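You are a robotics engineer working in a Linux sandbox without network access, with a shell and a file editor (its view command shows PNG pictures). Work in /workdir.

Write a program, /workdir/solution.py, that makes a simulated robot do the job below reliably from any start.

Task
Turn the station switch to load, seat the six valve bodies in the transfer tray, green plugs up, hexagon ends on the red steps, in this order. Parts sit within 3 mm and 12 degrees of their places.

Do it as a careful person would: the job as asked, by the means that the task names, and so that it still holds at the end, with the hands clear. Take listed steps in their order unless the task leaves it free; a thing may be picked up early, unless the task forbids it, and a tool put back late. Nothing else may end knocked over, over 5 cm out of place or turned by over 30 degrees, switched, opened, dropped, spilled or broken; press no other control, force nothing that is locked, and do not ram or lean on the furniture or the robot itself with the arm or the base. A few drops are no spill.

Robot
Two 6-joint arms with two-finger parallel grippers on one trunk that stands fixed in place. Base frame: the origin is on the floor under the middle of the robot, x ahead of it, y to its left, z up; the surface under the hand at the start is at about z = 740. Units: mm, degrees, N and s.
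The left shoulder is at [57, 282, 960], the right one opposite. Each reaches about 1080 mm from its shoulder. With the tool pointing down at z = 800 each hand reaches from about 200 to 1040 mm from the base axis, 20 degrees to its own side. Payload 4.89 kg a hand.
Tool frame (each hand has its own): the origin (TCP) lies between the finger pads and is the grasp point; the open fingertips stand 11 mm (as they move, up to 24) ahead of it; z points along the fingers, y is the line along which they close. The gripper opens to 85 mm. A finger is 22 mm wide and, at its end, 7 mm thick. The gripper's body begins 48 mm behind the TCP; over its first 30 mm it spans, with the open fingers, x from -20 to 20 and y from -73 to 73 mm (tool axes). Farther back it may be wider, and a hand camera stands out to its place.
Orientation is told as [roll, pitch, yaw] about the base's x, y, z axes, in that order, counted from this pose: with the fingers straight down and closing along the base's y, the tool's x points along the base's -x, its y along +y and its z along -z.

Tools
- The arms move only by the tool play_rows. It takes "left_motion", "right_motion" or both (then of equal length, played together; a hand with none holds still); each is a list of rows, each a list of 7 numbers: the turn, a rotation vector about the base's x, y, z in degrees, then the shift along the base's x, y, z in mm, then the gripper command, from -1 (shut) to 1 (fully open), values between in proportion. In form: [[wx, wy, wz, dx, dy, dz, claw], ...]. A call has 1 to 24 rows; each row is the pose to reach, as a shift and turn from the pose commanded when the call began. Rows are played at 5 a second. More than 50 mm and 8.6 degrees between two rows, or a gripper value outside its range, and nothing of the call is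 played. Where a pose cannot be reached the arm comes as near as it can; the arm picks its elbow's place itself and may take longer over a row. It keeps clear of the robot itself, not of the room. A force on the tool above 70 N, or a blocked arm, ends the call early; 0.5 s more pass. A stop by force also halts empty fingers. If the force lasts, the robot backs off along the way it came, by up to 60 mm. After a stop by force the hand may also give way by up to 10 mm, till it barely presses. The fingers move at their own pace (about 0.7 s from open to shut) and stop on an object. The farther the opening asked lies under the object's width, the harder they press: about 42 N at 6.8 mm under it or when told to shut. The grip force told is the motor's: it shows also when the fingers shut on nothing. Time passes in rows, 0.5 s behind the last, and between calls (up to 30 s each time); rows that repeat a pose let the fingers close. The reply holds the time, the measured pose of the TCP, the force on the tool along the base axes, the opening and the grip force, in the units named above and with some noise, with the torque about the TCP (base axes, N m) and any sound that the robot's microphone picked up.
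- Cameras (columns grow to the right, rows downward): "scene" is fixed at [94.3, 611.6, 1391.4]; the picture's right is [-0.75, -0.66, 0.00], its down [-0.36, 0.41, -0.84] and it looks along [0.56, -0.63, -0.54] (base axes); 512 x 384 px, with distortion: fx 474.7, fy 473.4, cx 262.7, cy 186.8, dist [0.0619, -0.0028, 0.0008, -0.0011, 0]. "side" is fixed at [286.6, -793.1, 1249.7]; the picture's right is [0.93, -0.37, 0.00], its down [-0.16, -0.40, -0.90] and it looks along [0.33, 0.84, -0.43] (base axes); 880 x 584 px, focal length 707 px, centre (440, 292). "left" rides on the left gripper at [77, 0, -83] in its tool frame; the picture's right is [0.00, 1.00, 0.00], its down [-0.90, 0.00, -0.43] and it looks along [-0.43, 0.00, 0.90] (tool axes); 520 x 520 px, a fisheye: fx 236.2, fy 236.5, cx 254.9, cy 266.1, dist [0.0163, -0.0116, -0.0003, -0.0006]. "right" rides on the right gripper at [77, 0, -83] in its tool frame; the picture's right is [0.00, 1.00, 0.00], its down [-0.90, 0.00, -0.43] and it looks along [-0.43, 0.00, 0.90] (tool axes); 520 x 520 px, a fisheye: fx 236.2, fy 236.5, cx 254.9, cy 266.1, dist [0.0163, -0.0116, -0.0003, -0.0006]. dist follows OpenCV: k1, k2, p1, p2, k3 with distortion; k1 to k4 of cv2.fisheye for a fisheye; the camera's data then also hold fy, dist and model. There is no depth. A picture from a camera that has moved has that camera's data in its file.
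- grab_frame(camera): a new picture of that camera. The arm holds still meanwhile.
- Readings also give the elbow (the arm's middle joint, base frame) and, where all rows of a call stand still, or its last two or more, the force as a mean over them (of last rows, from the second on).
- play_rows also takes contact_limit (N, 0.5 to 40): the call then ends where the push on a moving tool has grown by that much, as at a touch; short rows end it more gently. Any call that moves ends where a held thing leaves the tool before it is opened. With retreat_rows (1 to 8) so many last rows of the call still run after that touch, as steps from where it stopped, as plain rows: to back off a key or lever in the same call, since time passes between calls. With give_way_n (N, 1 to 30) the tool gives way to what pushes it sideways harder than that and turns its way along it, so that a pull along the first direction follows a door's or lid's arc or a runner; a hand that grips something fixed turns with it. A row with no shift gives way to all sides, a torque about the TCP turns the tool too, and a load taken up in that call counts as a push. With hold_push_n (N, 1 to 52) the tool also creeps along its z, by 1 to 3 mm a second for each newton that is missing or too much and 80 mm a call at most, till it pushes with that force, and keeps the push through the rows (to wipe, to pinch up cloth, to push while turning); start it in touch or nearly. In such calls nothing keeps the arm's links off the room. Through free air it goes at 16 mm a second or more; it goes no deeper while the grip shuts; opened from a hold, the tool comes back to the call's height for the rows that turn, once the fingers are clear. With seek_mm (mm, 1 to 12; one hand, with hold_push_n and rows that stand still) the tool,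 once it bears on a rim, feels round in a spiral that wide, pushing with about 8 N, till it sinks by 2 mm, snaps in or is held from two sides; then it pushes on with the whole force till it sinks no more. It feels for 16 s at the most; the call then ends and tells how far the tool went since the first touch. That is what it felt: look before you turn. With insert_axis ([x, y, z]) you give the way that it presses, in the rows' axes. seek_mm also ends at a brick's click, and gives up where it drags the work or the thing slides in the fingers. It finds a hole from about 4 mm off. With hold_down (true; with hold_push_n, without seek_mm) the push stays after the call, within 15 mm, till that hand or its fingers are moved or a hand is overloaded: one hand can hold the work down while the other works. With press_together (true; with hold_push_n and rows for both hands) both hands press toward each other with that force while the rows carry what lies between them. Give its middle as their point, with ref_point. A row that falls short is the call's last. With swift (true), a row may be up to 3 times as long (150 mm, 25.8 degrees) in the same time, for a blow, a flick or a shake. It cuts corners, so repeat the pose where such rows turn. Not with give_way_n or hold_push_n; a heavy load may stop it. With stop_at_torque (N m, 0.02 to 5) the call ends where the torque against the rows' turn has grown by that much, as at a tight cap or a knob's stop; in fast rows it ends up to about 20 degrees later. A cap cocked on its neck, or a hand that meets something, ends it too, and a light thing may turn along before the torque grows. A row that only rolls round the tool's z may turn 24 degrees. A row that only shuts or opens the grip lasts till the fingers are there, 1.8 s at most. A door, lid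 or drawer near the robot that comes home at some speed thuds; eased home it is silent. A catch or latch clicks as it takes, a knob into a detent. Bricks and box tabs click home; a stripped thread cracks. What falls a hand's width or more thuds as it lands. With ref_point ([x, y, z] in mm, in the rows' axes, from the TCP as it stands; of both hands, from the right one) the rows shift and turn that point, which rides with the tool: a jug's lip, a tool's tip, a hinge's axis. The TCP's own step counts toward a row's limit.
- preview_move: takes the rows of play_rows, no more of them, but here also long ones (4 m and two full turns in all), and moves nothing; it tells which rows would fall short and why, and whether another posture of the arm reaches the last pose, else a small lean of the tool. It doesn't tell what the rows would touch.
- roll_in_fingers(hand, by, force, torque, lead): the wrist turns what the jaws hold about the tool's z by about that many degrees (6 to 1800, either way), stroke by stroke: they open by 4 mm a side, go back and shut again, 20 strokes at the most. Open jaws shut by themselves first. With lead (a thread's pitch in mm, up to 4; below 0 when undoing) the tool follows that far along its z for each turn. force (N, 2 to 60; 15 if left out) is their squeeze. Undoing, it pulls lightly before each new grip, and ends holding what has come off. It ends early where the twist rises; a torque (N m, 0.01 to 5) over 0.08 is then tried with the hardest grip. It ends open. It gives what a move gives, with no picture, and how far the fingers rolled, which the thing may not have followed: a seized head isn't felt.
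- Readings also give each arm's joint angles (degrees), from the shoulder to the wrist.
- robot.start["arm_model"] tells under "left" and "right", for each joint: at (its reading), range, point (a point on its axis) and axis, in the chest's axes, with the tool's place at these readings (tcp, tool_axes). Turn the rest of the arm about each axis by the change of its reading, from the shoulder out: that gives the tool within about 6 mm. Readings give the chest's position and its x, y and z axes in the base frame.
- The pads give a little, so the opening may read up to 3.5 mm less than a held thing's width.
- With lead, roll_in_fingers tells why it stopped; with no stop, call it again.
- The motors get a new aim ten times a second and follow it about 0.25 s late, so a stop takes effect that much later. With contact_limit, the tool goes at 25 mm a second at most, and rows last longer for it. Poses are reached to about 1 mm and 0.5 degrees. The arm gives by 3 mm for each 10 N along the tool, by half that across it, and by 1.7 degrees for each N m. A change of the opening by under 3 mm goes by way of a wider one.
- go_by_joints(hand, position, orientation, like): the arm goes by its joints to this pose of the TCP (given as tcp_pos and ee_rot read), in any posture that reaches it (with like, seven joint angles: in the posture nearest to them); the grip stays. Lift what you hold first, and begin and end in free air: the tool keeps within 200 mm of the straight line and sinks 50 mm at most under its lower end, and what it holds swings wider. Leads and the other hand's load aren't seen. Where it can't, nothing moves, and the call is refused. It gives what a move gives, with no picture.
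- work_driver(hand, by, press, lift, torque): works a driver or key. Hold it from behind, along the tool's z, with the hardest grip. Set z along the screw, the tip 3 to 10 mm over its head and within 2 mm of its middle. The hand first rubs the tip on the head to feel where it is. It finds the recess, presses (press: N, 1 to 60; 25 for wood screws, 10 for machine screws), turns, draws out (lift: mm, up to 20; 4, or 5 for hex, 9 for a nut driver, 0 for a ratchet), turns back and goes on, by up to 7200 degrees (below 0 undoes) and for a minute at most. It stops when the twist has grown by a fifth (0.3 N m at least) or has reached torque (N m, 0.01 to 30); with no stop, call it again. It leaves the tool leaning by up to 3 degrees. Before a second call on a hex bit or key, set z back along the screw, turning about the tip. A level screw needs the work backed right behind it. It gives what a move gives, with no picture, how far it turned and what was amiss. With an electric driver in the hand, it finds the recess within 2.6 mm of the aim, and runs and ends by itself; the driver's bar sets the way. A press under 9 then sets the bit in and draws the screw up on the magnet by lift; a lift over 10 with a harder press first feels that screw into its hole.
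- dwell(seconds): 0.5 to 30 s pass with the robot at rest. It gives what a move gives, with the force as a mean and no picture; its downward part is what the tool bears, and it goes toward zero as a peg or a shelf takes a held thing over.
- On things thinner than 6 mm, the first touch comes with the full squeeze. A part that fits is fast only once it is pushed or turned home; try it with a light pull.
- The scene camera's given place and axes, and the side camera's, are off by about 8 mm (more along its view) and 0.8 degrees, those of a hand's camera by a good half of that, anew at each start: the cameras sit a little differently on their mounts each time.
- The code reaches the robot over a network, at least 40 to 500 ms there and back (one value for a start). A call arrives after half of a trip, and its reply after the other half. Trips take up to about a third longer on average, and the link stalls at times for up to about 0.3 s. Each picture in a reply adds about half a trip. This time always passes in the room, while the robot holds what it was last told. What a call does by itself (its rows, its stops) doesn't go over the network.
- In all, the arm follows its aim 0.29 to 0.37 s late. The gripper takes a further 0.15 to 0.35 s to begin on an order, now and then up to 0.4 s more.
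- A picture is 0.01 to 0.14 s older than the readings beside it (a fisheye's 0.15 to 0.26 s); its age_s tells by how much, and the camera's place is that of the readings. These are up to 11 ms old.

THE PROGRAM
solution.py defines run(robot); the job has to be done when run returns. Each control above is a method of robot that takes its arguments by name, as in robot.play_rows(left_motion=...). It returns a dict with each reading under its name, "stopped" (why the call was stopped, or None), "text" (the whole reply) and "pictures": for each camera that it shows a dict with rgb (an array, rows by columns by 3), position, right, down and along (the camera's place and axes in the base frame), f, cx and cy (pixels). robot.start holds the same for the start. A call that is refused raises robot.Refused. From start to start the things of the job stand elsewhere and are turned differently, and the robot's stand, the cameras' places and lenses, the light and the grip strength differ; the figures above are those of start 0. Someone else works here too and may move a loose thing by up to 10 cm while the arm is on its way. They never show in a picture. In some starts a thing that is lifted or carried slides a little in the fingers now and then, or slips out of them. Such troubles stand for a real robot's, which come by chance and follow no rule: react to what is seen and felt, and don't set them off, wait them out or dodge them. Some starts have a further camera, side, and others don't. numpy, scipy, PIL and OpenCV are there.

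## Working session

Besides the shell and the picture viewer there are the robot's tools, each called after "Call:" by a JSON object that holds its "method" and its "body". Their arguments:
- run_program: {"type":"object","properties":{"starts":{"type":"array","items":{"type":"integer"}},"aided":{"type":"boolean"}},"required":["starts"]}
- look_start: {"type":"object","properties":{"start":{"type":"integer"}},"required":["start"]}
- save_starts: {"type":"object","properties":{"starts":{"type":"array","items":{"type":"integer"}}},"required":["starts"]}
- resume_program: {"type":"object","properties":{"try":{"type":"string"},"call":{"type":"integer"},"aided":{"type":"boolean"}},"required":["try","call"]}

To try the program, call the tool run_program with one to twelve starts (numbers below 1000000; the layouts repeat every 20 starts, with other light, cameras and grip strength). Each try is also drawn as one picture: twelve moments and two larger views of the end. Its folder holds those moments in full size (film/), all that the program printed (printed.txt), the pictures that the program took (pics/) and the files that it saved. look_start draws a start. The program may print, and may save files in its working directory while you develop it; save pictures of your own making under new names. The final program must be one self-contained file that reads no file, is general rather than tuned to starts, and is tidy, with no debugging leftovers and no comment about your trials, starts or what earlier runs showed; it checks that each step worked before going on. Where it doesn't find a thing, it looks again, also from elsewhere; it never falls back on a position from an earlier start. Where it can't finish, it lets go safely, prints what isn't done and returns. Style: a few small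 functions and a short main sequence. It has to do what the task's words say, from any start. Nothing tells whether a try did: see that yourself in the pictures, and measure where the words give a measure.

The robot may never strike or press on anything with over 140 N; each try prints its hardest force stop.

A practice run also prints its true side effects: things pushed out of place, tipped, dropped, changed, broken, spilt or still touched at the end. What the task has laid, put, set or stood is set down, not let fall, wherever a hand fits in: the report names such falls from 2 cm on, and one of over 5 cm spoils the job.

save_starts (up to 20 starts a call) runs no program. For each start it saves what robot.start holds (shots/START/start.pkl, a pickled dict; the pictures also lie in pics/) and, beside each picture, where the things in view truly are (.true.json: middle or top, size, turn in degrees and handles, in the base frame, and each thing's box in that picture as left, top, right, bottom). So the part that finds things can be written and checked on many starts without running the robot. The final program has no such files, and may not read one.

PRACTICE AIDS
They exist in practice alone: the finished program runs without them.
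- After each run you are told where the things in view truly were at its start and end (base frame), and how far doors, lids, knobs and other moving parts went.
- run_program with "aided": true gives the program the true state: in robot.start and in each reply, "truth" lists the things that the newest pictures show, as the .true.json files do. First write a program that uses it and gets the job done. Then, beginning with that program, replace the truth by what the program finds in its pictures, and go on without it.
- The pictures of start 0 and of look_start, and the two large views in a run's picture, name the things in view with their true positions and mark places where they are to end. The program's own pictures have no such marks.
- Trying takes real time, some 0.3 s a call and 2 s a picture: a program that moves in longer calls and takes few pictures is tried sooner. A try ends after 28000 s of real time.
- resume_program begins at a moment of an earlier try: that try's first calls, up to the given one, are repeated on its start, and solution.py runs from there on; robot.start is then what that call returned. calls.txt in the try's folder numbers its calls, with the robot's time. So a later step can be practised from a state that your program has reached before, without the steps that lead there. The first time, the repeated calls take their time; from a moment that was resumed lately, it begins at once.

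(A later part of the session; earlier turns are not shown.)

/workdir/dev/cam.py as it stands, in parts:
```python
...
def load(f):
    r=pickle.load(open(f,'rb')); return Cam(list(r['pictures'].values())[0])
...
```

Call:
{"method": "run_program", "body": {"starts": [52000,52022,52044,52066,52088,52111,52133,52155,52177,52199]}}

```text
start 52000: the program ran to its end; ended at 916 s after 495 calls; force stops 0; side effects: none; picture: runs/027_start52000/film.png
truly, at the start (base frame, mm): station switch middle [638.0, 335.0, 806.0], turned to -40.0 degrees (shut -40.0, open 40.0); transfer tray middle [593.0, 106.0, 751.0], turned -30.0 degrees; plugged valve body middle [773.0, -222.0, 769.0], turned -136.0 degrees; plugged valve body middle [751.0, -134.0, 769.0], turned 3.0 degrees; plugged valve body middle [469.0, -311.0, 769.0], turned -158.0 degrees; plugged valve body middle [731.0, -307.0, 769.0], turned 25.0 degrees; plugged valve body middle [562.0, -243.0, 769.0], turned 117.0 degrees; plugged valve body middle [446.0, -72.0, 769.0], turned -99.0 degrees
truly, at the end (base frame, mm): station switch middle [638.0, 335.0, 806.0], turned to 40.0 degrees (shut -40.0, open 40.0); transfer tray middle [593.0, 106.0, 751.0], turned -30.0 degrees; plugged valve body middle [611.0, 137.0, 779.0], turned -120.0 degrees; plugged valve body middle [677.0, 99.0, 779.0], turned -120.0 degrees; plugged valve body middle [639.0, 36.0, 779.0], turned 60.0 degrees; plugged valve body middle [508.0, 113.0, 779.0], turned 60.0 degrees; plugged valve body middle [545.0, 176.0, 779.0], turned -120.0 degrees; plugged valve body middle [574.0, 74.0, 779.0], turned 60.0 degrees
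truly, parts that move: station switch turns from -40 (shut) to 40 (open) degrees: -40 at the start, -40 to 40 on the way, 40 at the end
The switch is at LOAD.
Looking again: the valve slipped out of the fingers
Looking again: the valve slipped out of the fingers
Trying again: the valve cannot be put where it was meant to go
Looking again: things do not lie as they did
Looking again: the valve slipped out of the fingers
Looking again: the valve slipped out of the fingers
Looking again: the valve slipped out of the fingers
All six valves are seated.

start 52022: the program ran to its end; ended at 557 s after 325 calls; force stops 8, the hardest at 128 N; side effects: pressed on load bench with the arm or base; picture: runs/027_start52022/film.png
truly, at the start (base frame, mm): station switch middle [788.0, 385.0, 806.0], turned to -40.0 degrees (shut -40.0, open 40.0); transfer tray middle [623.0, 244.0, 751.0], turned 138.0 degrees; plugged valve body middle [780.0, -148.0, 769.0], turned -55.0 degrees; plugged valve body middle [703.0, 4.0, 769.0], turned -4.0 degrees; plugged valve body middle [680.0, -121.0, 769.0], turned -149.0 degrees; plugged valve body middle [620.0, -282.0, 769.0], turned 15.0 degrees; plugged valve body middle [874.0, -229.0, 769.0], turned 139.0 degrees; plugged valve body middle [922.0, -84.0, 769.0], turned -75.0 degrees
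truly, at the end (base frame, mm): station switch middle [788.0, 385.0, 806.0], turned to 39.9 degrees (shut -40.0, open 40.0); transfer tray middle [652.0, 266.0, 751.0], turned 144.0 degrees; plugged valve body middle [571.0, 279.0, 779.0], turned 55.0 degrees; plugged valve body middle [633.0, 234.0, 779.0], turned 55.0 degrees; plugged valve body middle [611.0, 341.0, 779.0], turned -124.0 degrees; plugged valve body middle [734.0, 253.0, 779.0], turned -126.0 degrees; plugged valve body middle [673.0, 297.0, 779.0], turned -126.0 degrees; plugged valve body middle [842.0, -150.0, 758.0], turned -117.0 degrees; leaflet middle [1079.0, 10.0, 873.0], turned -87.0 degrees
truly, parts that move: station switch turns from -40 (shut) to 40 (open) degrees: -40 at the start, -40 to 39.9 on the way, 39.9 at the end
The switch is at LOAD.
Looking again: the valve slipped out of the fingers
Looking again: the valve slipped out of the fingers
Looking again: the arm was held up
Looking again: the arm was held up
Looking again: there is no clear way for the hand
Looking again: there is no clear way for the hand
Looking again: there is no clear way for the hand
Looking again: there is no clear way for the hand
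Looking again: there is no clear way for the hand
Looking again: there is no clear way for the hand
Looking again: there is no clear way for the hand
Looking again: there is no clear way for the hand
Looking again: there is no clear way for the hand
Looking again: there is no clear way for the hand
Looking again: there is no clear way for the hand
Looking again: there is no clear way for the hand
Looking again: there is no clear way for the hand
Looking again: there is no clear way for the hand
Looking again: there is no clear way for the hand
Looking again: there is no clear way for the hand
Looking again: there is no clear way for the hand
Looking again: there is no clear way for the hand
Looking again: there is no clear way for the hand
Looking again: there is no clear way for the hand
Looking again: there is no clear way for the hand
Looking again: there is no clear way for the hand
Looking again: there is no clear way for the hand
Looking again: there is no clear way for the hand
Looking again: there is no clear way for the hand
Looking again: there is no clear way for the hand
Looking again: there is no clear way for the hand
Looking again: there is no clear way for the hand
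Looking again: there is no clear way for the hand
Looking again: there is no clear way for the hand
Looking again: there is no clear way for the hand
Looking again: there is no clear way for the hand
Looking again: there is no clear way for the hand
Looking again: there is no clear way for the hand
Looking again: there is no clear way for the hand
Looking again: there is no clear way for the hand
Looking again: there is no clear way for the hand
Looking again: there is no clear way for the hand
Looking again: there is no clear way for the hand
Looking again: there is no clear way for the hand
Not done: too many attempts failed; 1 of the valves are not seated.

start 52044: the program ran to its end; ended at 481 s after 262 calls; force stops 0; side effects: none; picture: runs/027_start52044/film.png
truly, at the start (base frame, mm): station switch middle [738.0, 235.0, 806.0], turned to -40.0 degrees (shut -40.0, open 40.0); transfer tray middle [757.0, -14.0, 751.0], turned 147.0 degrees; plugged valve body middle [501.0, -412.0, 769.0], turned 68.0 degrees; plugged valve body middle [683.0, -331.0, 769.0], turned 175.0 degrees; plugged valve body middle [673.0, -247.0, 769.0], turned -46.0 degrees; plugged valve body middle [819.0, -207.0, 769.0], turned -81.0 degrees; plugged valve body middle [739.0, -446.0, 769.0], turned -111.0 degrees; plugged valve body middle [830.0, -283.0, 769.0], turned 174.0 degrees
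truly, at the end (base frame, mm): station switch middle [738.0, 235.0, 806.0], turned to 39.9 degrees (shut -40.0, open 40.0); transfer tray middle [757.0, -14.0, 751.0], turned 147.0 degrees; plugged valve body middle [777.0, 16.0, 779.0], turned -123.0 degrees; plugged valve body middle [736.0, -44.0, 779.0], turned 57.0 degrees; plugged valve body middle [673.0, -2.0, 779.0], turned 57.0 degrees; plugged valve body middle [842.0, -26.0, 779.0], turned -123.0 degrees; plugged valve body middle [714.0, 59.0, 779.0], turned -123.0 degrees; plugged valve body middle [801.0, -87.0, 779.0], turned 57.0 degrees
truly, parts that move: station switch turns from -40 (shut) to 40 (open) degrees: -40 at the start, -40 to 39.9 on the way, 39.9 at the end
The switch is at LOAD.
Looking again: the valve slipped out of the fingers
Looking again: the valve slipped out of the fingers
All six valves are seated.

start 52066: the program ran to its end; ended at 1331 s after 764 calls; force stops 0; side effects: none; picture: runs/027_start52066/film.png
truly, at the start (base frame, mm): station switch middle [738.0, 285.0, 806.0], turned to -40.0 degrees (shut -40.0, open 40.0); transfer tray middle [775.0, 66.0, 751.0], turned -12.0 degrees; plugged valve body middle [652.0, -199.0, 769.0], turned 159.0 degrees; plugged valve body middle [539.0, -394.0, 769.0], turned -166.0 degrees; plugged valve body middle [637.0, -324.0, 769.0], turned 120.0 degrees; plugged valve body middle [766.0, -239.0, 769.0], turned 15.0 degrees; plugged valve body middle [833.0, -146.0, 769.0], turned -85.0 degrees; plugged valve body middle [868.0, -261.0, 769.0], turned -77.0 degrees
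truly, at the end (base frame, mm): station switch middle [738.0, 285.0, 806.0], turned to 40.0 degrees (shut -40.0, open 40.0); transfer tray middle [775.0, 66.0, 751.0], turned -12.0 degrees; plugged valve body middle [708.0, 117.0, 779.0], turned -100.0 degrees; plugged valve body middle [768.0, 29.0, 779.0], turned 78.0 degrees; plugged valve body middle [693.0, 46.0, 779.0], turned 78.0 degrees; plugged valve body middle [842.0, 14.0, 779.0], turned 79.0 degrees; plugged valve body middle [782.0, 102.0, 779.0], turned -101.0 degrees; plugged valve body middle [857.0, 87.0, 779.0], turned -102.0 degrees
truly, parts that move: station switch turns from -40 (shut) to 40 (open) degrees: -40 at the start, -40 to 40 on the way, 40 at the end
The switch is at LOAD.
Looking again: the valve slipped out of the fingers
Looking again: things do not lie as they did
Looking again: things do not lie as they did
Looking again: things do not lie as they did
Looking again: the valve slipped out of the fingers
Looking again: the valve slipped out of the fingers
Looking again: the valve slipped out of the fingers
Looking again: something is in the way of the fingers
Looking again: something is in the way of the fingers
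Looking again: something is in the way of the fingers
Looking again: something is in the way of the fingers
Looking again: something is in the way of the fingers
Looking again: the valve slipped out of the fingers
Trying again: the valve cannot be put where it was meant to go
All six valves are seated.

start 52088: the program ran to its end; ended at 1222 s after 690 calls; force stops 0; side effects: ld body5 is still touched; picture: runs/027_start52088/film.png
truly, at the start (base frame, mm): station switch middle [738.0, 285.0, 806.0], turned to -40.0 degrees (shut -40.0, open 40.0); transfer tray middle [731.0, 43.0, 751.0], turned -11.0 degrees; plugged valve body middle [706.0, -213.0, 769.0], turned 143.0 degrees; plugged valve body middle [602.0, -129.0, 769.0], turned 38.0 degrees; plugged valve body middle [754.0, -336.0, 769.0], turned -109.0 degrees; plugged valve body middle [671.0, -428.0, 769.0], turned -59.0 degrees; plugged valve body middle [842.0, -207.0, 769.0], turned 104.0 degrees; plugged valve body middle [1006.0, -344.0, 769.0], turned 57.0 degrees
truly, at the end (base frame, mm): station switch middle [738.0, 285.0, 806.0], turned to 40.0 degrees (shut -40.0, open 40.0); transfer tray middle [731.0, 43.0, 751.0], turned -12.0 degrees; plugged valve body middle [738.0, 79.0, 779.0], turned -101.0 degrees; plugged valve body middle [650.0, 21.0, 779.0], turned 78.0 degrees; plugged valve body middle [724.0, 7.0, 779.0], turned 78.0 degrees; plugged valve body middle [664.0, 94.0, 779.0], turned -101.0 degrees; plugged valve body middle [814.0, 65.0, 779.0], turned -102.0 degrees; plugged valve body middle [423.0, -561.0, 1083.0], turned -90.0 degrees
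truly, parts that move: station switch turns from -40 (shut) to 40 (open) degrees: -40 at the start, -40 to 40 on the way, 40 at the end
the valve slipped out of the fingers
Looking again: the valve slipped out of the fingers
Looking again: the valve slipped out of the fingers
Trying again: the valve cannot be put where it was meant to go
Looking again: the valve slipped out of the fingers
Looking again: things do not lie as they did
Looking again: the valve slipped out of the fingers
Looking again: the valve slipped out of the fingers
Trying again: the valve cannot be put where it was meant to go
Trying again: the valve cannot be put where it was meant to go
Trying again: the valve cannot be put where it was meant to go
Looking again: the valve could not be set down as planned
Looking again: the fingers did not close on the valve as they should
Looking again: the valve slipped out of the fingers
Looking again: the valve slipped out of the fingers
Looking again: the valve slipped out of the fingers
Trying again: there is no clear way for the hand
Trying again: there is no clear way for the hand
Trying again: there is no clear way for the hand
Looking again: the valve could not be set down as planned
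Looking again: there is no clear way for the hand
Looking again: there is no clear way for the hand
Looking again: there is no clear way for the hand
Looking again: there is no clear way for the hand
Looking again: there is no clear way for the hand
Looking again: there is no clear way for the hand
Looking again: there is no clear way for the hand
Looking again: there is no clear way for the hand
Looking again: there is no clear way for the hand
Looking again: there is no clear way for the hand
Looking again: there is no clear way for the hand
Looking again: there is no clear way for the hand
Looking again: there is no clear way for the hand
Looking again: there is no clear way for the hand
Looking again: there is no clear way for the hand
Looking again: there is no clear way for the hand
Looking again: there is no clear way for the hand
Looking again: there is no clear way for the hand
Looking again: there is no clear way for the hand
Looking again: there is no clear way for the hand
Looking again: there is no clear way for the hand
Looking again: there is no clear way for the hand
Looking again: there is no clear way for the hand
Looking again: there is no clear way for the hand
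Looking again: there is no clear way for the hand
Looking again: there is no clear way for the hand
Looking again: there is no clear way for the hand
Not done: too many attempts failed; 1 of the valves are not seated.

start 52111: the program ran to its end; ended at 571 s after 339 calls; force stops 0; side effects: none; picture: runs/027_start52111/film.png
truly, at the start (base frame, mm): station switch middle [638.0, 335.0, 806.0], turned to -40.0 degrees (shut -40.0, open 40.0); transfer tray middle [670.0, 104.0, 751.0], turned 4.0 degrees; plugged valve body middle [468.0, 65.0, 769.0], turned -98.0 degrees; plugged valve body middle [821.0, -294.0, 769.0], turned 144.0 degrees; plugged valve body middle [511.0, -32.0, 769.0], turned -151.0 degrees; plugged valve body middle [519.0, -259.0, 769.0], turned 33.0 degrees; plugged valve body middle [693.0, -63.0, 769.0], turned -18.0 degrees; plugged valve body middle [678.0, -229.0, 769.0], turned -72.0 degrees
truly, at the end (base frame, mm): station switch middle [638.0, 335.0, 806.0], turned to 40.0 degrees (shut -40.0, open 40.0); transfer tray middle [670.0, 104.0, 751.0], turned 4.0 degrees; plugged valve body middle [748.0, 72.0, 779.0], turned 94.0 degrees; plugged valve body middle [668.0, 140.0, 779.0], turned -86.0 degrees; plugged valve body middle [743.0, 145.0, 779.0], turned -87.0 degrees; plugged valve body middle [672.0, 67.0, 779.0], turned 93.0 degrees; plugged valve body middle [597.0, 63.0, 779.0], turned 94.0 degrees; plugged valve body middle [592.0, 135.0, 779.0], turned -86.0 degrees
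truly, parts that move: station switch turns from -40 (shut) to 40 (open) degrees: -40 at the start, -40 to 40 on the way, 40 at the end
The switch is at LOAD.
Looking again: the valve slipped out of the fingers
Looking again: the valve slipped out of the fingers
All six valves are seated.

start 52133: the program ran to its end; ended at 525 s after 256 calls; force stops 0; side effects: none; picture: runs/027_start52133/film.png
truly, at the start (base frame, mm): station switch middle [738.0, 385.0, 806.0], turned to -40.0 degrees (shut -40.0, open 40.0); transfer tray middle [801.0, 68.0, 751.0], turned -86.0 degrees; plugged valve body middle [867.0, -260.0, 769.0], turned 71.0 degrees; plugged valve body middle [790.0, -217.0, 769.0], turned -119.0 degrees; plugged valve body middle [641.0, -279.0, 769.0], turned -32.0 degrees; plugged valve body middle [654.0, 10.0, 769.0], turned 98.0 degrees; plugged valve body middle [855.0, -120.0, 769.0], turned 33.0 degrees; plugged valve body middle [703.0, -191.0, 769.0], turned -135.0 degrees
truly, at the end (base frame, mm): station switch middle [738.0, 385.0, 806.0], turned to 39.9 degrees (shut -40.0, open 40.0); transfer tray middle [801.0, 68.0, 751.0], turned -87.0 degrees; plugged valve body middle [769.0, -10.0, 779.0], turned 4.0 degrees; plugged valve body middle [765.0, 66.0, 779.0], turned 3.0 degrees; plugged valve body middle [761.0, 141.0, 779.0], turned 3.0 degrees; plugged valve body middle [839.0, 69.0, 779.0], turned -177.0 degrees; plugged valve body middle [842.0, -5.0, 779.0], turned -177.0 degrees; plugged valve body middle [833.0, 145.0, 779.0], turned -176.0 degrees
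truly, parts that move: station switch turns from -40 (shut) to 40 (open) degrees: -40 at the start, -40 to 39.9 on the way, 39.9 at the end
The switch is at LOAD.
Looking again: the valve slipped out of the fingers
Looking again: the valve slipped out of the fingers
All six valves are seated.

start 52155: the program ran to its end; ended at 491 s after 280 calls; force stops 0; side effects: none; picture: runs/027_start52155/film.png
truly, at the start (base frame, mm): station switch middle [638.0, 335.0, 806.0], turned to -40.0 degrees (shut -40.0, open 40.0); transfer tray middle [628.0, 94.0, 751.0], turned -171.0 degrees; plugged valve body middle [476.0, -106.0, 769.0], turned -7.0 degrees; plugged valve body middle [793.0, -213.0, 769.0], turned 93.0 degrees; plugged valve body middle [562.0, -187.0, 769.0], turned -134.0 degrees; plugged valve body middle [740.0, -371.0, 769.0], turned 53.0 degrees; plugged valve body middle [692.0, -136.0, 769.0], turned 141.0 degrees; plugged valve body middle [791.0, -126.0, 769.0], turned 82.0 degrees
truly, at the end (base frame, mm): station switch middle [638.0, 335.0, 806.0], turned to 40.0 degrees (shut -40.0, open 40.0); transfer tray middle [628.0, 94.0, 751.0], turned -171.0 degrees; plugged valve body middle [709.0, 70.0, 779.0], turned 99.0 degrees; plugged valve body middle [634.0, 58.0, 779.0], turned 99.0 degrees; plugged valve body middle [698.0, 142.0, 779.0], turned -81.0 degrees; plugged valve body middle [622.0, 130.0, 779.0], turned -81.0 degrees; plugged valve body middle [558.0, 46.0, 779.0], turned 99.0 degrees; plugged valve body middle [548.0, 120.0, 779.0], turned -81.0 degrees
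truly, parts that move: station switch turns from -40 (shut) to 40 (open) degrees: -40 at the start, -40 to 40 on the way, 40 at the end
The switch is at LOAD.
Looking again: the valve slipped out of the fingers
All six valves are seated.

start 52177: the program ran to its end; ended at 425 s after 222 calls; force stops 0; side effects: none; picture: runs/027_start52177/film.png
truly, at the start (base frame, mm): station switch middle [638.0, 335.0, 806.0], turned to -40.0 degrees (shut -40.0, open 40.0); transfer tray middle [722.0, 85.0, 751.0], turned -80.0 degrees; plugged valve body middle [660.0, -135.0, 769.0], turned -125.0 degrees; plugged valve body middle [501.0, -67.0, 769.0], turned 148.0 degrees; plugged valve body middle [783.0, -291.0, 769.0], turned 170.0 degrees; plugged valve body middle [458.0, -274.0, 769.0], turned 84.0 degrees; plugged valve body middle [622.0, -355.0, 769.0], turned 56.0 degrees; plugged valve body middle [759.0, -118.0, 769.0], turned -99.0 degrees
truly, at the end (base frame, mm): station switch middle [638.0, 335.0, 806.0], turned to 40.0 degrees (shut -40.0, open 40.0); transfer tray middle [722.0, 85.0, 751.0], turned -80.0 degrees; plugged valve body middle [699.0, 4.0, 779.0], turned 10.0 degrees; plugged valve body middle [744.0, 166.0, 779.0], turned -170.0 degrees; plugged valve body middle [673.0, 155.0, 779.0], turned 10.0 degrees; plugged valve body middle [685.0, 79.0, 779.0], turned 10.0 degrees; plugged valve body middle [757.0, 91.0, 779.0], turned -170.0 degrees; plugged valve body middle [771.0, 16.0, 779.0], turned -170.0 degrees
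truly, parts that move: station switch turns from -40 (shut) to 40 (open) degrees: -40 at the start, -40 to 40 on the way, 40 at the end
The switch is at LOAD.
All six valves are seated.

start 52199: the program ran to its end; ended at 403 s after 227 calls; force stops 0; side effects: none; picture: runs/027_start52199/film.png
truly, at the start (base frame, mm): station switch middle [788.0, 285.0, 806.0], turned to -40.0 degrees (shut -40.0, open 40.0); transfer tray middle [788.0, 23.0, 751.0], turned -161.0 degrees; plugged valve body middle [740.0, -282.0, 769.0], turned -152.0 degrees; plugged valve body middle [654.0, -225.0, 769.0], turned -153.0 degrees; plugged valve body middle [840.0, -303.0, 769.0], turned -152.0 degrees; plugged valve body middle [873.0, -139.0, 769.0], turned 7.0 degrees; plugged valve body middle [771.0, -168.0, 769.0], turned 175.0 degrees; plugged valve body middle [925.0, -214.0, 769.0], turned -167.0 degrees
truly, at the end (base frame, mm): station switch middle [788.0, 285.0, 806.0], turned to 40.0 degrees (shut -40.0, open 40.0); transfer tray middle [788.0, 23.0, 751.0], turned -161.0 degrees; plugged valve body middle [848.0, 83.0, 779.0], turned -71.0 degrees; plugged valve body middle [872.0, 13.0, 779.0], turned 109.0 degrees; plugged valve body middle [705.0, 32.0, 779.0], turned -71.0 degrees; plugged valve body middle [776.0, 58.0, 779.0], turned -71.0 degrees; plugged valve body middle [800.0, -11.0, 779.0], turned 109.0 degrees; plugged valve body middle [728.0, -37.0, 779.0], turned 109.0 degrees
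truly, parts that move: station switch turns from -40 (shut) to 40 (open) degrees: -40 at the start, -40 to 40 on the way, 40 at the end
The switch is at LOAD.
All six valves are seated.
```

```bash
cd /workdir && ls runs/027_start52022 runs/027_start52088 && ls runs/027_start52022/pics | wc -l && head -c 1500 runs/027_start52022/calls.txt && echo ... && tail -n 75 runs/027_start52022/calls.txt | cut -c1-220
```

```text
runs/027_start52022:
calls.txt
film
film.png
pics
printed.txt
solution.py

runs/027_start52088:
calls.txt
film
film.png
pics
printed.txt
solution.py
134
1 1.6 s play_rows
2 4.9 s play_rows
3 6.7 s play_rows
4 7.9 s dwell
5 8.1 s grab_frame
6 10.8 s play_rows
7 12.0 s dwell
8 12.2 s grab_frame
9 16.2 s play_rows
10 17.4 s dwell
11 17.6 s grab_frame
12 21.8 s play_rows
13 23.0 s dwell
14 23.1 s grab_frame
15 25.1 s play_rows
16 26.3 s dwell
17 26.5 s grab_frame
18 30.7 s play_rows
19 31.9 s dwell
20 32.1 s grab_frame
21 37.3 s play_rows
22 38.5 s dwell
23 38.6 s grab_frame
24 40.3 s play_rows
25 42.3 s play_rows
26 43.4 s play_rows
27 45.8 s play_rows
28 47.8 s play_rows
29 51.8 s play_rows
30 53.8 s play_rows
31 55.4 s play_rows
32 56.7 s play_rows
33 58.7 s play_rows
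34 59.9 s dwell
35 60.1 s grab_frame
36 61.3 s play_rows
37 64.4 s play_rows
38 69.8 s play_rows
39 71.7 s play_rows
40 72.9 s dwell
41 73.1 s grab_frame
42 77.3 s play_rows
43 78.5 s dwell
44 78.7 s grab_frame
45 80.7 s play_rows
46 81.9 s dwell
47 82.1 s grab_frame
48 86.2 s play_rows
49 87.4 s dwell
50 87.6 s grab_frame
51 92.0 s play_rows
52 93.2 s dwell
53 93.4 s grab_frame
54 95.3 s play_rows
55 96.5 s dwell
56 96.7 s grab_frame
57 100.7 s play_rows
58 101.9 s dwell
59 102.0 s grab_frame
60 105.4 s play_rows
61 106.6 s dwell
62 106.8 s grab_frame
63 110.1 s play_rows
64 111.3 s dwell
65 111.5 s grab_frame
66 114.6 s play_rows
67 115.8 s dwell
68 116.0 s grab_frame
69 120.7 s play_rows
70 123.0 s play_rows
71 124.2 s dwell
72 124.4 s grab_frame
73 125.7 s play_rows
74 129.0 s play_rows
75 130.3 s play_rows
76 132.3 s play_rows
77 134.5 s play_rows
78 136.5 s...
251 440.1 s grab_frame
252 441.7 s play_rows
253 445.0 s play_rows
254 446.2 s dwell
255 446.4 s grab_frame
256 447.6 s play_rows
257 451.4 s play_rows
258 453.0 s play_rows
259 454.6 s play_rows
260 455.9 s play_rows
261 457.3 s play_rows
262 458.5 s dwell
263 458.7 s grab_frame
264 460.7 s play_rows
265 461.9 s dwell
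266 462.1 s grab_frame
267 464.8 s play_rows
268 468.3 s play_rows
269 469.5 s dwell
270 469.7 s grab_frame
271 471.1 s play_rows
272 474.3 s play_rows
273 475.7 s play_rows
274 477.1 s play_rows
275 478.8 s play_rows
276 481.9 s play_rows
277 483.8 s play_rows
278 485.6 s play_rows
279 486.8 s dwell
280 487.0 s grab_frame
281 489.0 s play_rows
282 490.2 s dwell
283 490.4 s grab_frame
284 494.7 s play_rows
285 495.9 s dwell
286 496.1 s grab_frame
287 499.9 s play_rows
288 501.1 s dwell
289 501.3 s grab_frame
290 505.3 s play_rows
291 506.5 s dwell
292 506.7 s grab_frame
293 509.9 s play_rows
294 511.1 s dwell
295 511.2 s grab_frame
296 516.1 s play_rows
297 520.5 s play_rows
298 521.7 s dwell
299 521.9 s grab_frame
300 523.2 s play_rows
301 524.9 s dwell
302 525.9 s play_rows
303 527.2 s play_rows
304 529.4 s play_rows
305 530.6 s dwell
306 532.0 s play_rows
307 533.4 s play_rows
308 534.9 s play_rows
309 536.7 s play_rows
310 537.9 s play_rows
311 539.0 s play_rows
312 540.2 s play_rows
313 541.4 s play_rows
314 542.6 s play_rows
315 543.8 s play_rows
316 545.0 s play_rows
317 546.1 s play_rows
318 547.5 s play_rows
319 548.6 s play_rows
320 549.8 s play_rows
321 551.0 s play_rows
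322 552.1 s play_rows
323 553.1 s play_rows
324 554.5 s play_rows
325 557.4 s play_rows
```

View /workdir/runs/027_start52022/film.png

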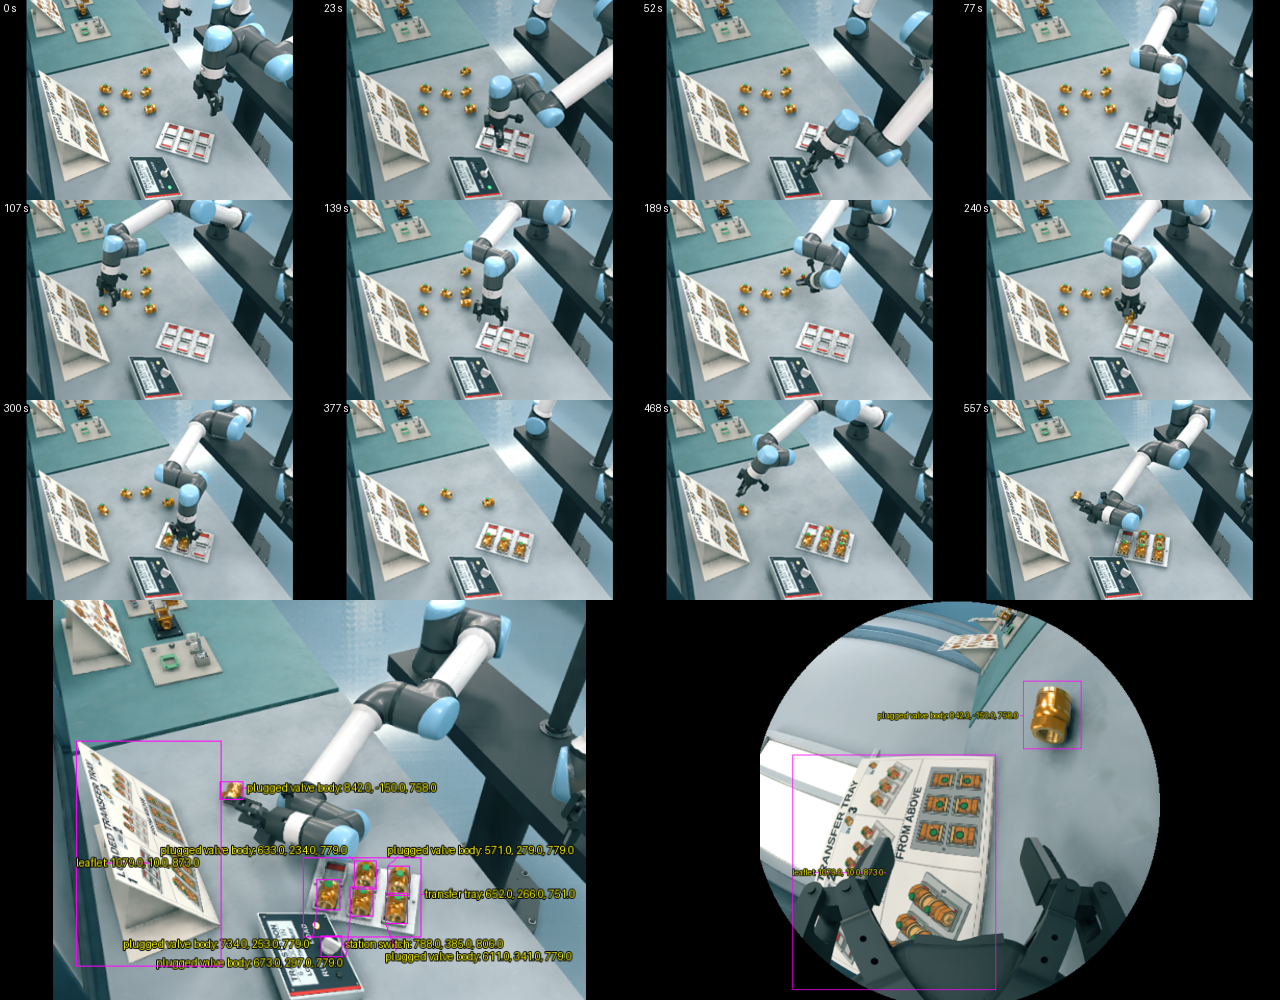

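```bash
cd /workdir && ls runs/027_start52022/pics | tail -14; ls runs/027_start52022/film; python3 - <<'EOF'
import json,glob,numpy as np
np.set_printoptions(precision=2,suppress=True)
for f in sorted(glob.glob('runs/027_start52022/pics/*.json'))[-8:]:
    j=json.load(open(f)); 
    r,d,a,p=[np.array(j[k]) for k in('right','down','along','position')]
    z=-0.43*d+0.9*a; x=-0.9*d-0.43*a
    print(f[-20:],'tcp',(p-77*x+83*z).round(),'z',z,'x',x,'y',r)
print(j.keys())
EOF
python3 - <<'EOF'
import pickle,glob
s=pickle.load(open(glob.glob('/workdir/shots/*/start.pkl')[0],'rb'))
import pprint; pprint.pprint(s['arm_model']['right'],width=200); print([k for k in s])
EOF
```

```text
321_right.json
321_right.png
324_right.json
324_right.png
328_right.json
328_right.png
331_right.json
331_right.png
334_right.json
334_right.png
337_right.json
337_right.png
342_right.json
342_right.png
00_0s.png
01_23s.png
02_52s.png
03_77s.png
04_107s.png
05_139s.png
06_189s.png
07_240s.png
08_300s.png
09_377s.png
10_468s.png
11_557s.png
/pics/311_right.json tcp [916. -83. 893.] z [ 0.48 -0.3  -0.82] x [-0.71  0.41 -0.57] y [ 0.51  0.86 -0.01]
/pics/321_right.json tcp [694. 222. 896.] z [ 0.09  0.11 -0.99] x [-0.64 -0.75 -0.14] y [-0.76  0.65 -0.  ]
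/pics/324_right.json tcp [588. 312. 896.] z [ 0.09  0.11 -0.99] x [-0.64 -0.75 -0.14] y [-0.76  0.65 -0.  ]
/pics/328_right.json tcp [ 619. -169. 1070.] z [ 0.18  0.   -0.98] x [-0.98 -0.   -0.18] y [-0.  1.  0.]
/pics/331_right.json tcp [567. 129. 891.] z [-0.  0. -1.] x [-0.75 -0.66  0.  ] y [-0.66  0.75  0.  ]
/pics/334_right.json tcp [564.  84. 890.] z [ 0.  0. -1.] x [ 0.36 -0.93 -0.  ] y [-0.93 -0.36 -0.  ]
/pics/337_right.json tcp [673.  10. 890.] z [ 0. -0. -1.] x [-0.75 -0.66 -0.  ] y [-0.66  0.75 -0.  ]
/pics/342_right.json tcp [587.  53. 854.] z [ 0.69 -0.56 -0.45] x [ 0.31 -0.33  0.89] y [-0.66 -0.75 -0.05]
dict_keys(['position', 'right', 'down', 'along', 'f', 'cx', 'cy', 'fy', 'dist', 'model', 'age_s'])
{'at': [2.5, -0.56, 0.0, 96.8, 96.25, 90.0, 2.5],
 'axis': [[0.0, 0.0, 1.0], [-0.0437, 0.999, 0.0], [0.0, 0.0, 0.0], [-0.0437, 0.999, 0.0], [0.0437, -0.999, 0.0], [-0.999, -0.0437, -0.0001], [0.0001, 0.0, -1.0]],
 'point': [[60.0, -420.0, 0.0], [54.0, -282.1, 0.0], [54.0, -282.1, 0.0], [55.5, -413.2, 425.0], [444.8, -396.2, 382.4], [439.3, -269.3, 382.4], [539.2, -264.9, 282.4]],
 'range': [[-170.0, 170.0], [-95.0, 112.0], [0.0, 0.0], [2.0, 164.0], [-66.0, 273.0], [-170.0, 170.0], [-175.0, 175.0]],
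 'slides': [False, False, False, False, False, False, False],
 'tcp': [539.2, -264.9, 140.3],
 'tool_axes': [[-1.0, 0.0, -0.0001], [0.0, 1.0, 0.0], [0.0001, 0.0, -1.0]]}
['stopped', 'text', 'time', 'left_tcp_pos', 'left_ee_rot', 'left_ft_force', 'left_torque', 'left_width', 'left_grip_force', 'left_joint angles', 'left_elbow', 'right_tcp_pos', 'right_ee_rot', 'right_ft_force', 'right_torque', 'right_width', 'right_grip_force', 'right_joint angles', 'right_elbow', 'chest position', 'chest axes', 'pictures', 'arm_model']
```

View /workdir/runs/027_start52088/film.png

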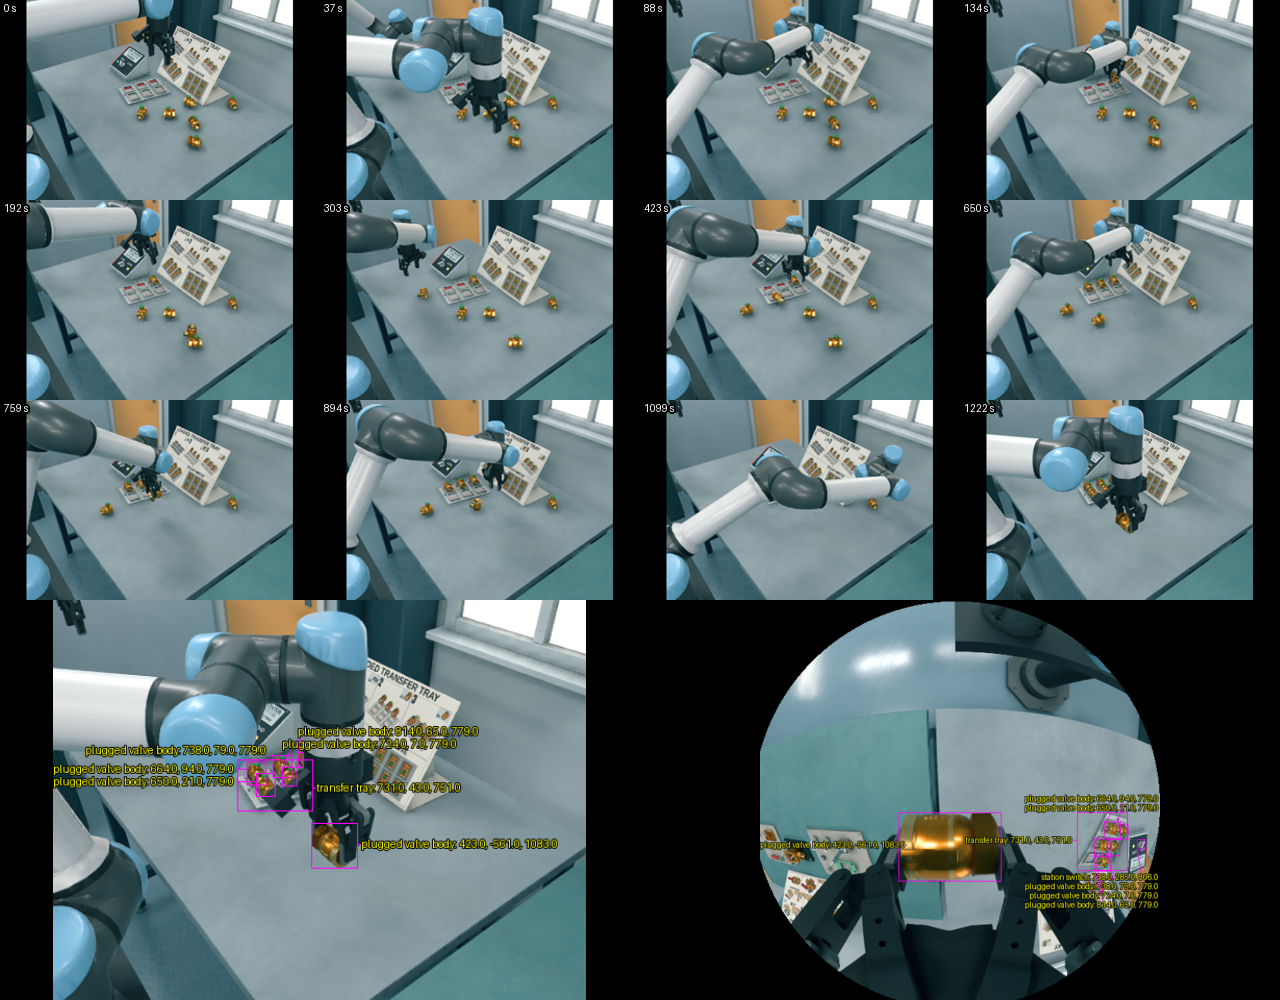

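```bash
cd /workdir && cat > dev/probe.py <<'EOF'
def run(robot):
    print(robot.start['text'][:1500])
EOF
cp dev/probe.py solution.py; tail -n 45 runs/027_start52088/calls.txt | tr '\n' ';'; python3 - <<'EOF'
import json,glob,numpy as np
np.set_printoptions(precision=2,suppress=True)
for f in sorted(glob.glob('/workdir/runs/027_start52088/pics/*.json'))[-10:]:
    j=json.load(open(f)); 
    r,d,a,p=[np.array(j[k]) for k in('right','down','along','position')]
    z=-0.43*d+0.9*a; x=-0.9*d-0.43*a
    print(f[-20:],'tcp',(p-77*x+83*z).round(),'z',z,'x',x,'y',r)
EOF
```

```text
646 1133.5 s play_rows;647 1134.7 s dwell;648 1134.8 s grab_frame;649 1140.5 s play_rows;650 1142.0 s play_rows;651 1143.2 s dwell;652 1143.3 s grab_frame;653 1147.3 s play_rows;654 1150.3 s play_rows;655 1151.5 s dwell;656 1151.7 s grab_frame;657 1153.0 s play_rows;658 1156.3 s play_rows;659 1157.8 s play_rows;660 1159.9 s play_rows;661 1162.0 s play_rows;662 1163.8 s play_rows;663 1169.1 s play_rows;664 1170.3 s dwell;665 1170.4 s grab_frame;666 1172.5 s play_rows;667 1173.7 s dwell;668 1173.8 s grab_frame;669 1177.5 s play_rows;670 1178.7 s dwell;671 1178.8 s grab_frame;672 1181.8 s play_rows;673 1183.0 s dwell;674 1183.1 s grab_frame;675 1187.2 s play_rows;676 1188.3 s dwell;677 1188.5 s grab_frame;678 1192.7 s play_rows;679 1193.8 s dwell;680 1194.0 s grab_frame;681 1198.1 s play_rows;682 1201.4 s play_rows;683 1202.5 s dwell;684 1202.7 s grab_frame;685 1204.0 s play_rows;686 1207.4 s play_rows;687 1208.8 s play_rows;688 1211.2 s play_rows;689 1212.8 s play_rows;690 1221.5 s play_rows;/pics/706_right.json tcp [ 894. -247.  884.] z [ 0.4   0.06 -0.91] x [-0.17 -0.97 -0.14] y [-0.9   0.21 -0.38]
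/pics/710_right.json tcp [ 986. -361.  896.] z [ 0.14  0.02 -0.99] x [-0.98 -0.15 -0.14] y [-0.15  0.99 -0.  ]
/pics/714_right.json tcp [ 945. -296.  854.] z [ 0.25  0.72 -0.64] x [-0.23 -0.6  -0.76] y [-0.94  0.34  0.01]
/pics/724_right.json tcp [811.  15. 890.] z [ 0. -0. -1.] x [-0.82 -0.56 -0.  ] y [-0.57  0.82 -0.  ]
/pics/727_right.json tcp [732. 128. 890.] z [-0.  0. -1.] x [-0.82 -0.56  0.  ] y [-0.57  0.82  0.  ]
/pics/730_right.json tcp [ 621. -170. 1071.] z [ 0.17  0.   -0.98] x [-0.98  0.   -0.17] y [0. 1. 0.]
/pics/733_right.json tcp [ 934. -210.  935.] z [ 0.27  0.04 -0.96] x [-0.95 -0.13 -0.28] y [-0.14  0.99  0.  ]
/pics/736_right.json tcp [ 911. -248.  929.] z [ 0.27  0.04 -0.96] x [-0.19 -0.97 -0.09] y [-0.94  0.21 -0.26]
/pics/739_right.json tcp [ 970. -365.  898.] z [ 0.27  0.04 -0.96] x [-0.95 -0.14 -0.27] y [-0.14  0.99 -0.  ]
/pics/743_right.json tcp [ 947. -294.  854.] z [ 0.26  0.71 -0.65] x [-0.24 -0.6  -0.76] y [-0.94  0.35  0.01]
```

Call:
{"method": "resume_program", "body": {"try": "027_start52022", "call": 300}}

```text
start 52022: the program ran to its end; ended at 523 s after 0 calls; force stops 0; side effects: none; picture: runs/028_start52022/film.png
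truly, at the start (base frame, mm): station switch middle [788.0, 385.0, 806.0], turned to -40.0 degrees (shut -40.0, open 40.0); transfer tray middle [623.0, 244.0, 751.0], turned 138.0 degrees; plugged valve body middle [780.0, -148.0, 769.0], turned -55.0 degrees; plugged valve body middle [703.0, 4.0, 769.0], turned -4.0 degrees; plugged valve body middle [680.0, -121.0, 769.0], turned -149.0 degrees; plugged valve body middle [620.0, -282.0, 769.0], turned 15.0 degrees; plugged valve body middle [874.0, -229.0, 769.0], turned 139.0 degrees; plugged valve body middle [922.0, -84.0, 769.0], turned -75.0 degrees
truly, at the end (base frame, mm): station switch middle [788.0, 385.0, 806.0], turned to 39.9 degrees (shut -40.0, open 40.0); transfer tray middle [623.0, 244.0, 751.0], turned 138.0 degrees; plugged valve body middle [542.0, 268.0, 779.0], turned 48.0 degrees; plugged valve body middle [599.0, 217.0, 779.0], turned 48.0 degrees; plugged valve body middle [591.0, 322.0, 779.0], turned -131.0 degrees; plugged valve body middle [703.0, 221.0, 779.0], turned -132.0 degrees; plugged valve body middle [648.0, 272.0, 779.0], turned -132.0 degrees; plugged valve body middle [586.0, 51.0, 758.0], turned -130.0 degrees
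truly, parts that move: station switch turns from -40 (shut) to 40 (open) degrees: -40 at the start, -40 to 39.9 on the way, 39.9 at the end
time: 523.2
left_tcp_pos: [420.0, 560.5, 1100.7]
left_ee_rot: [0.2, -0.4, 0.0]
left_ft_force: [-0.3, -0.8, 0.0]
left_torque: [0.05, 0.0, 0.01]
left_width: 84.3
left_grip_force: 0.0
left_joint angles: [-41.7, -17.9, 0.0, 111.2, 93.7, 89.9, -41.7]
left_elbow: [-31.5, 326.0, 1364.4]
right_tcp_pos: [586.2, 51.7, 849.7]
right_ee_rot: [-6.6, 62.6, 133.1]
right_ft_force: [0.7, -0.1, 0.2]
right_torque: [-0.02, -0.04, -0.02]
right_width: 62.2
right_grip_force: 0.0
right_joint angles: [48.5, 49.5, 0.0, 86.7, 140.1, 152.8, -91.0]
right_elbow: [270.3, -174.4, 1235.8]
right hand out of reach, approached as far as the arm can: row 1 (row 1: the arm would meet the robot's body; short by 12.0 mm and 1.0 degrees)
right joints allow a turn about the tool's z of: [120.0, 0.0]
chest position: [-0.2, 0.1, 959.9]
chest axes: [[1.0, 0.0, 0.0], [0.0, 1.0, 0.0], [0.0, 0.0, 1.0]]
```

Call:
{"method": "resume_program", "body": {"try": "027_start52022", "call": 304}}

```text
start 52022: the program ran to its end; ended at 530 s after 0 calls; force stops 1, the hardest at 124 N; side effects: ld body1 is still touched; pressed on load bench with the arm or base; picture: runs/029_start52022/film.png
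truly, at the start (base frame, mm): station switch middle [788.0, 385.0, 806.0], turned to -40.0 degrees (shut -40.0, open 40.0); transfer tray middle [623.0, 244.0, 751.0], turned 138.0 degrees; plugged valve body middle [780.0, -148.0, 769.0], turned -55.0 degrees; plugged valve body middle [703.0, 4.0, 769.0], turned -4.0 degrees; plugged valve body middle [680.0, -121.0, 769.0], turned -149.0 degrees; plugged valve body middle [620.0, -282.0, 769.0], turned 15.0 degrees; plugged valve body middle [874.0, -229.0, 769.0], turned 139.0 degrees; plugged valve body middle [922.0, -84.0, 769.0], turned -75.0 degrees
truly, at the end (base frame, mm): station switch middle [788.0, 385.0, 806.0], turned to 39.9 degrees (shut -40.0, open 40.0); transfer tray middle [626.0, 247.0, 751.0], turned 140.0 degrees; plugged valve body middle [544.0, 268.0, 779.0], turned 50.0 degrees; plugged valve body middle [602.0, 219.0, 779.0], turned 51.0 degrees; plugged valve body middle [591.0, 323.0, 779.0], turned -129.0 degrees; plugged valve body middle [709.0, 228.0, 779.0], turned -130.0 degrees; plugged valve body middle [650.0, 275.0, 779.0], turned -129.0 degrees; plugged valve body middle [791.0, 31.0, 765.0], turned 159.0 degrees; leaflet middle [1079.0, 10.0, 873.0], turned -87.0 degrees
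truly, parts that move: station switch turns from -40 (shut) to 40 (open) degrees: -40 at the start, -40 to 39.9 on the way, 39.9 at the end
time: 529.4
left_tcp_pos: [419.1, 560.5, 1102.4]
left_ee_rot: [0.2, -0.6, 0.0]
left_ft_force: [0.0, -0.8, 0.1]
left_torque: [0.05, 0.03, 0.01]
left_width: 84.3
left_grip_force: 0.0
left_joint angles: [-41.7, -18.1, 0.0, 111.1, 93.6, 89.8, -41.8]
left_elbow: [-32.5, 325.0, 1364.4]
right_tcp_pos: [673.0, 48.3, 784.1]
right_ee_rot: [-76.0, 56.5, 56.5]
right_ft_force: [18.0, 8.8, 2.3]
right_torque: [0.29, -0.27, -1.27]
right_width: 83.4
right_grip_force: 0.0
right_joint angles: [45.2, 69.5, 0.0, 67.3, 132.8, 172.3, -53.3]
right_elbow: [336.3, -132.4, 1108.8]
right joints allow a turn about the tool's z of: [0.0, 0.0]
chest position: [-0.4, 0.4, 959.9]
chest axes: [[1.0, 0.0003, 0.0001], [-0.0003, 1.0, -0.0003], [-0.0001, 0.0003, 1.0]]
stops so far: 1, the hardest at 124 N
stopped in row 1 (right hand): the force on the tool passed its limit at 124 N (the readings are from after the stop); the commanded pose is now the measured one
```

Call:
{"method": "resume_program", "body": {"try": "027_start52022", "call": 306}}

```text
start 52022: the program ran to its end; ended at 532 s after 0 calls; force stops 3, the hardest at 124 N; side effects: none; picture: runs/030_start52022/film.png
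truly, at the start (base frame, mm): station switch middle [788.0, 385.0, 806.0], turned to -40.0 degrees (shut -40.0, open 40.0); transfer tray middle [623.0, 244.0, 751.0], turned 138.0 degrees; plugged valve body middle [780.0, -148.0, 769.0], turned -55.0 degrees; plugged valve body middle [703.0, 4.0, 769.0], turned -4.0 degrees; plugged valve body middle [680.0, -121.0, 769.0], turned -149.0 degrees; plugged valve body middle [620.0, -282.0, 769.0], turned 15.0 degrees; plugged valve body middle [874.0, -229.0, 769.0], turned 139.0 degrees; plugged valve body middle [922.0, -84.0, 769.0], turned -75.0 degrees
truly, at the end (base frame, mm): station switch middle [788.0, 385.0, 806.0], turned to 39.9 degrees (shut -40.0, open 40.0); transfer tray middle [629.0, 248.0, 751.0], turned 142.0 degrees; plugged valve body middle [547.0, 267.0, 779.0], turned 52.0 degrees; plugged valve body middle [606.0, 220.0, 779.0], turned 53.0 degrees; plugged valve body middle [592.0, 324.0, 779.0], turned -128.0 degrees; plugged valve body middle [712.0, 231.0, 779.0], turned -129.0 degrees; plugged valve body middle [652.0, 277.0, 779.0], turned -127.0 degrees; plugged valve body middle [791.0, 31.0, 765.0], turned 159.0 degrees; leaflet middle [1079.0, 10.0, 873.0], turned -87.0 degrees
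truly, parts that move: station switch turns from -40 (shut) to 40 (open) degrees: -40 at the start, -40 to 39.9 on the way, 39.9 at the end
time: 532.0
left_tcp_pos: [420.5, 560.9, 1101.4]
left_ee_rot: [0.2, -0.5, 0.0]
left_ft_force: [0.6, -0.4, -0.2]
left_torque: [0.02, 0.08, 0.01]
left_width: 84.3
left_grip_force: 0.0
left_joint angles: [-41.6, -17.9, 0.0, 111.1, 93.7, 89.8, -41.7]
left_elbow: [-31.5, 326.0, 1364.4]
right_tcp_pos: [687.6, 42.0, 784.3]
right_ee_rot: [-76.2, 56.1, 55.1]
right_ft_force: [0.4, 8.3, 19.2]
right_torque: [0.28, 1.34, -1.2]
right_width: 83.0
right_grip_force: 3.5
right_joint angles: [44.1, 70.2, 0.0, 65.4, 131.5, 172.3, -52.8]
right_elbow: [343.3, -136.4, 1103.8]
right hand out of reach, approached as far as the arm can: row 1 (row 1: joint 5 at its end (1 is at the shoulder); short by 24.0 mm and 0.0 degrees)
right joints allow a turn about the tool's z of: [0.0, 0.0]
chest position: [-0.1, 0.5, 959.9]
chest axes: [[1.0, 0.0002, -0.0002], [-0.0002, 1.0, -0.0005], [0.0002, 0.0005, 1.0]]
stops so far: 3, the hardest at 124 N
stopped in row 2 (right hand): the force on the tool passed its limit at 111 N (the readings are from after the stop); the commanded pose is now the measured one
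```

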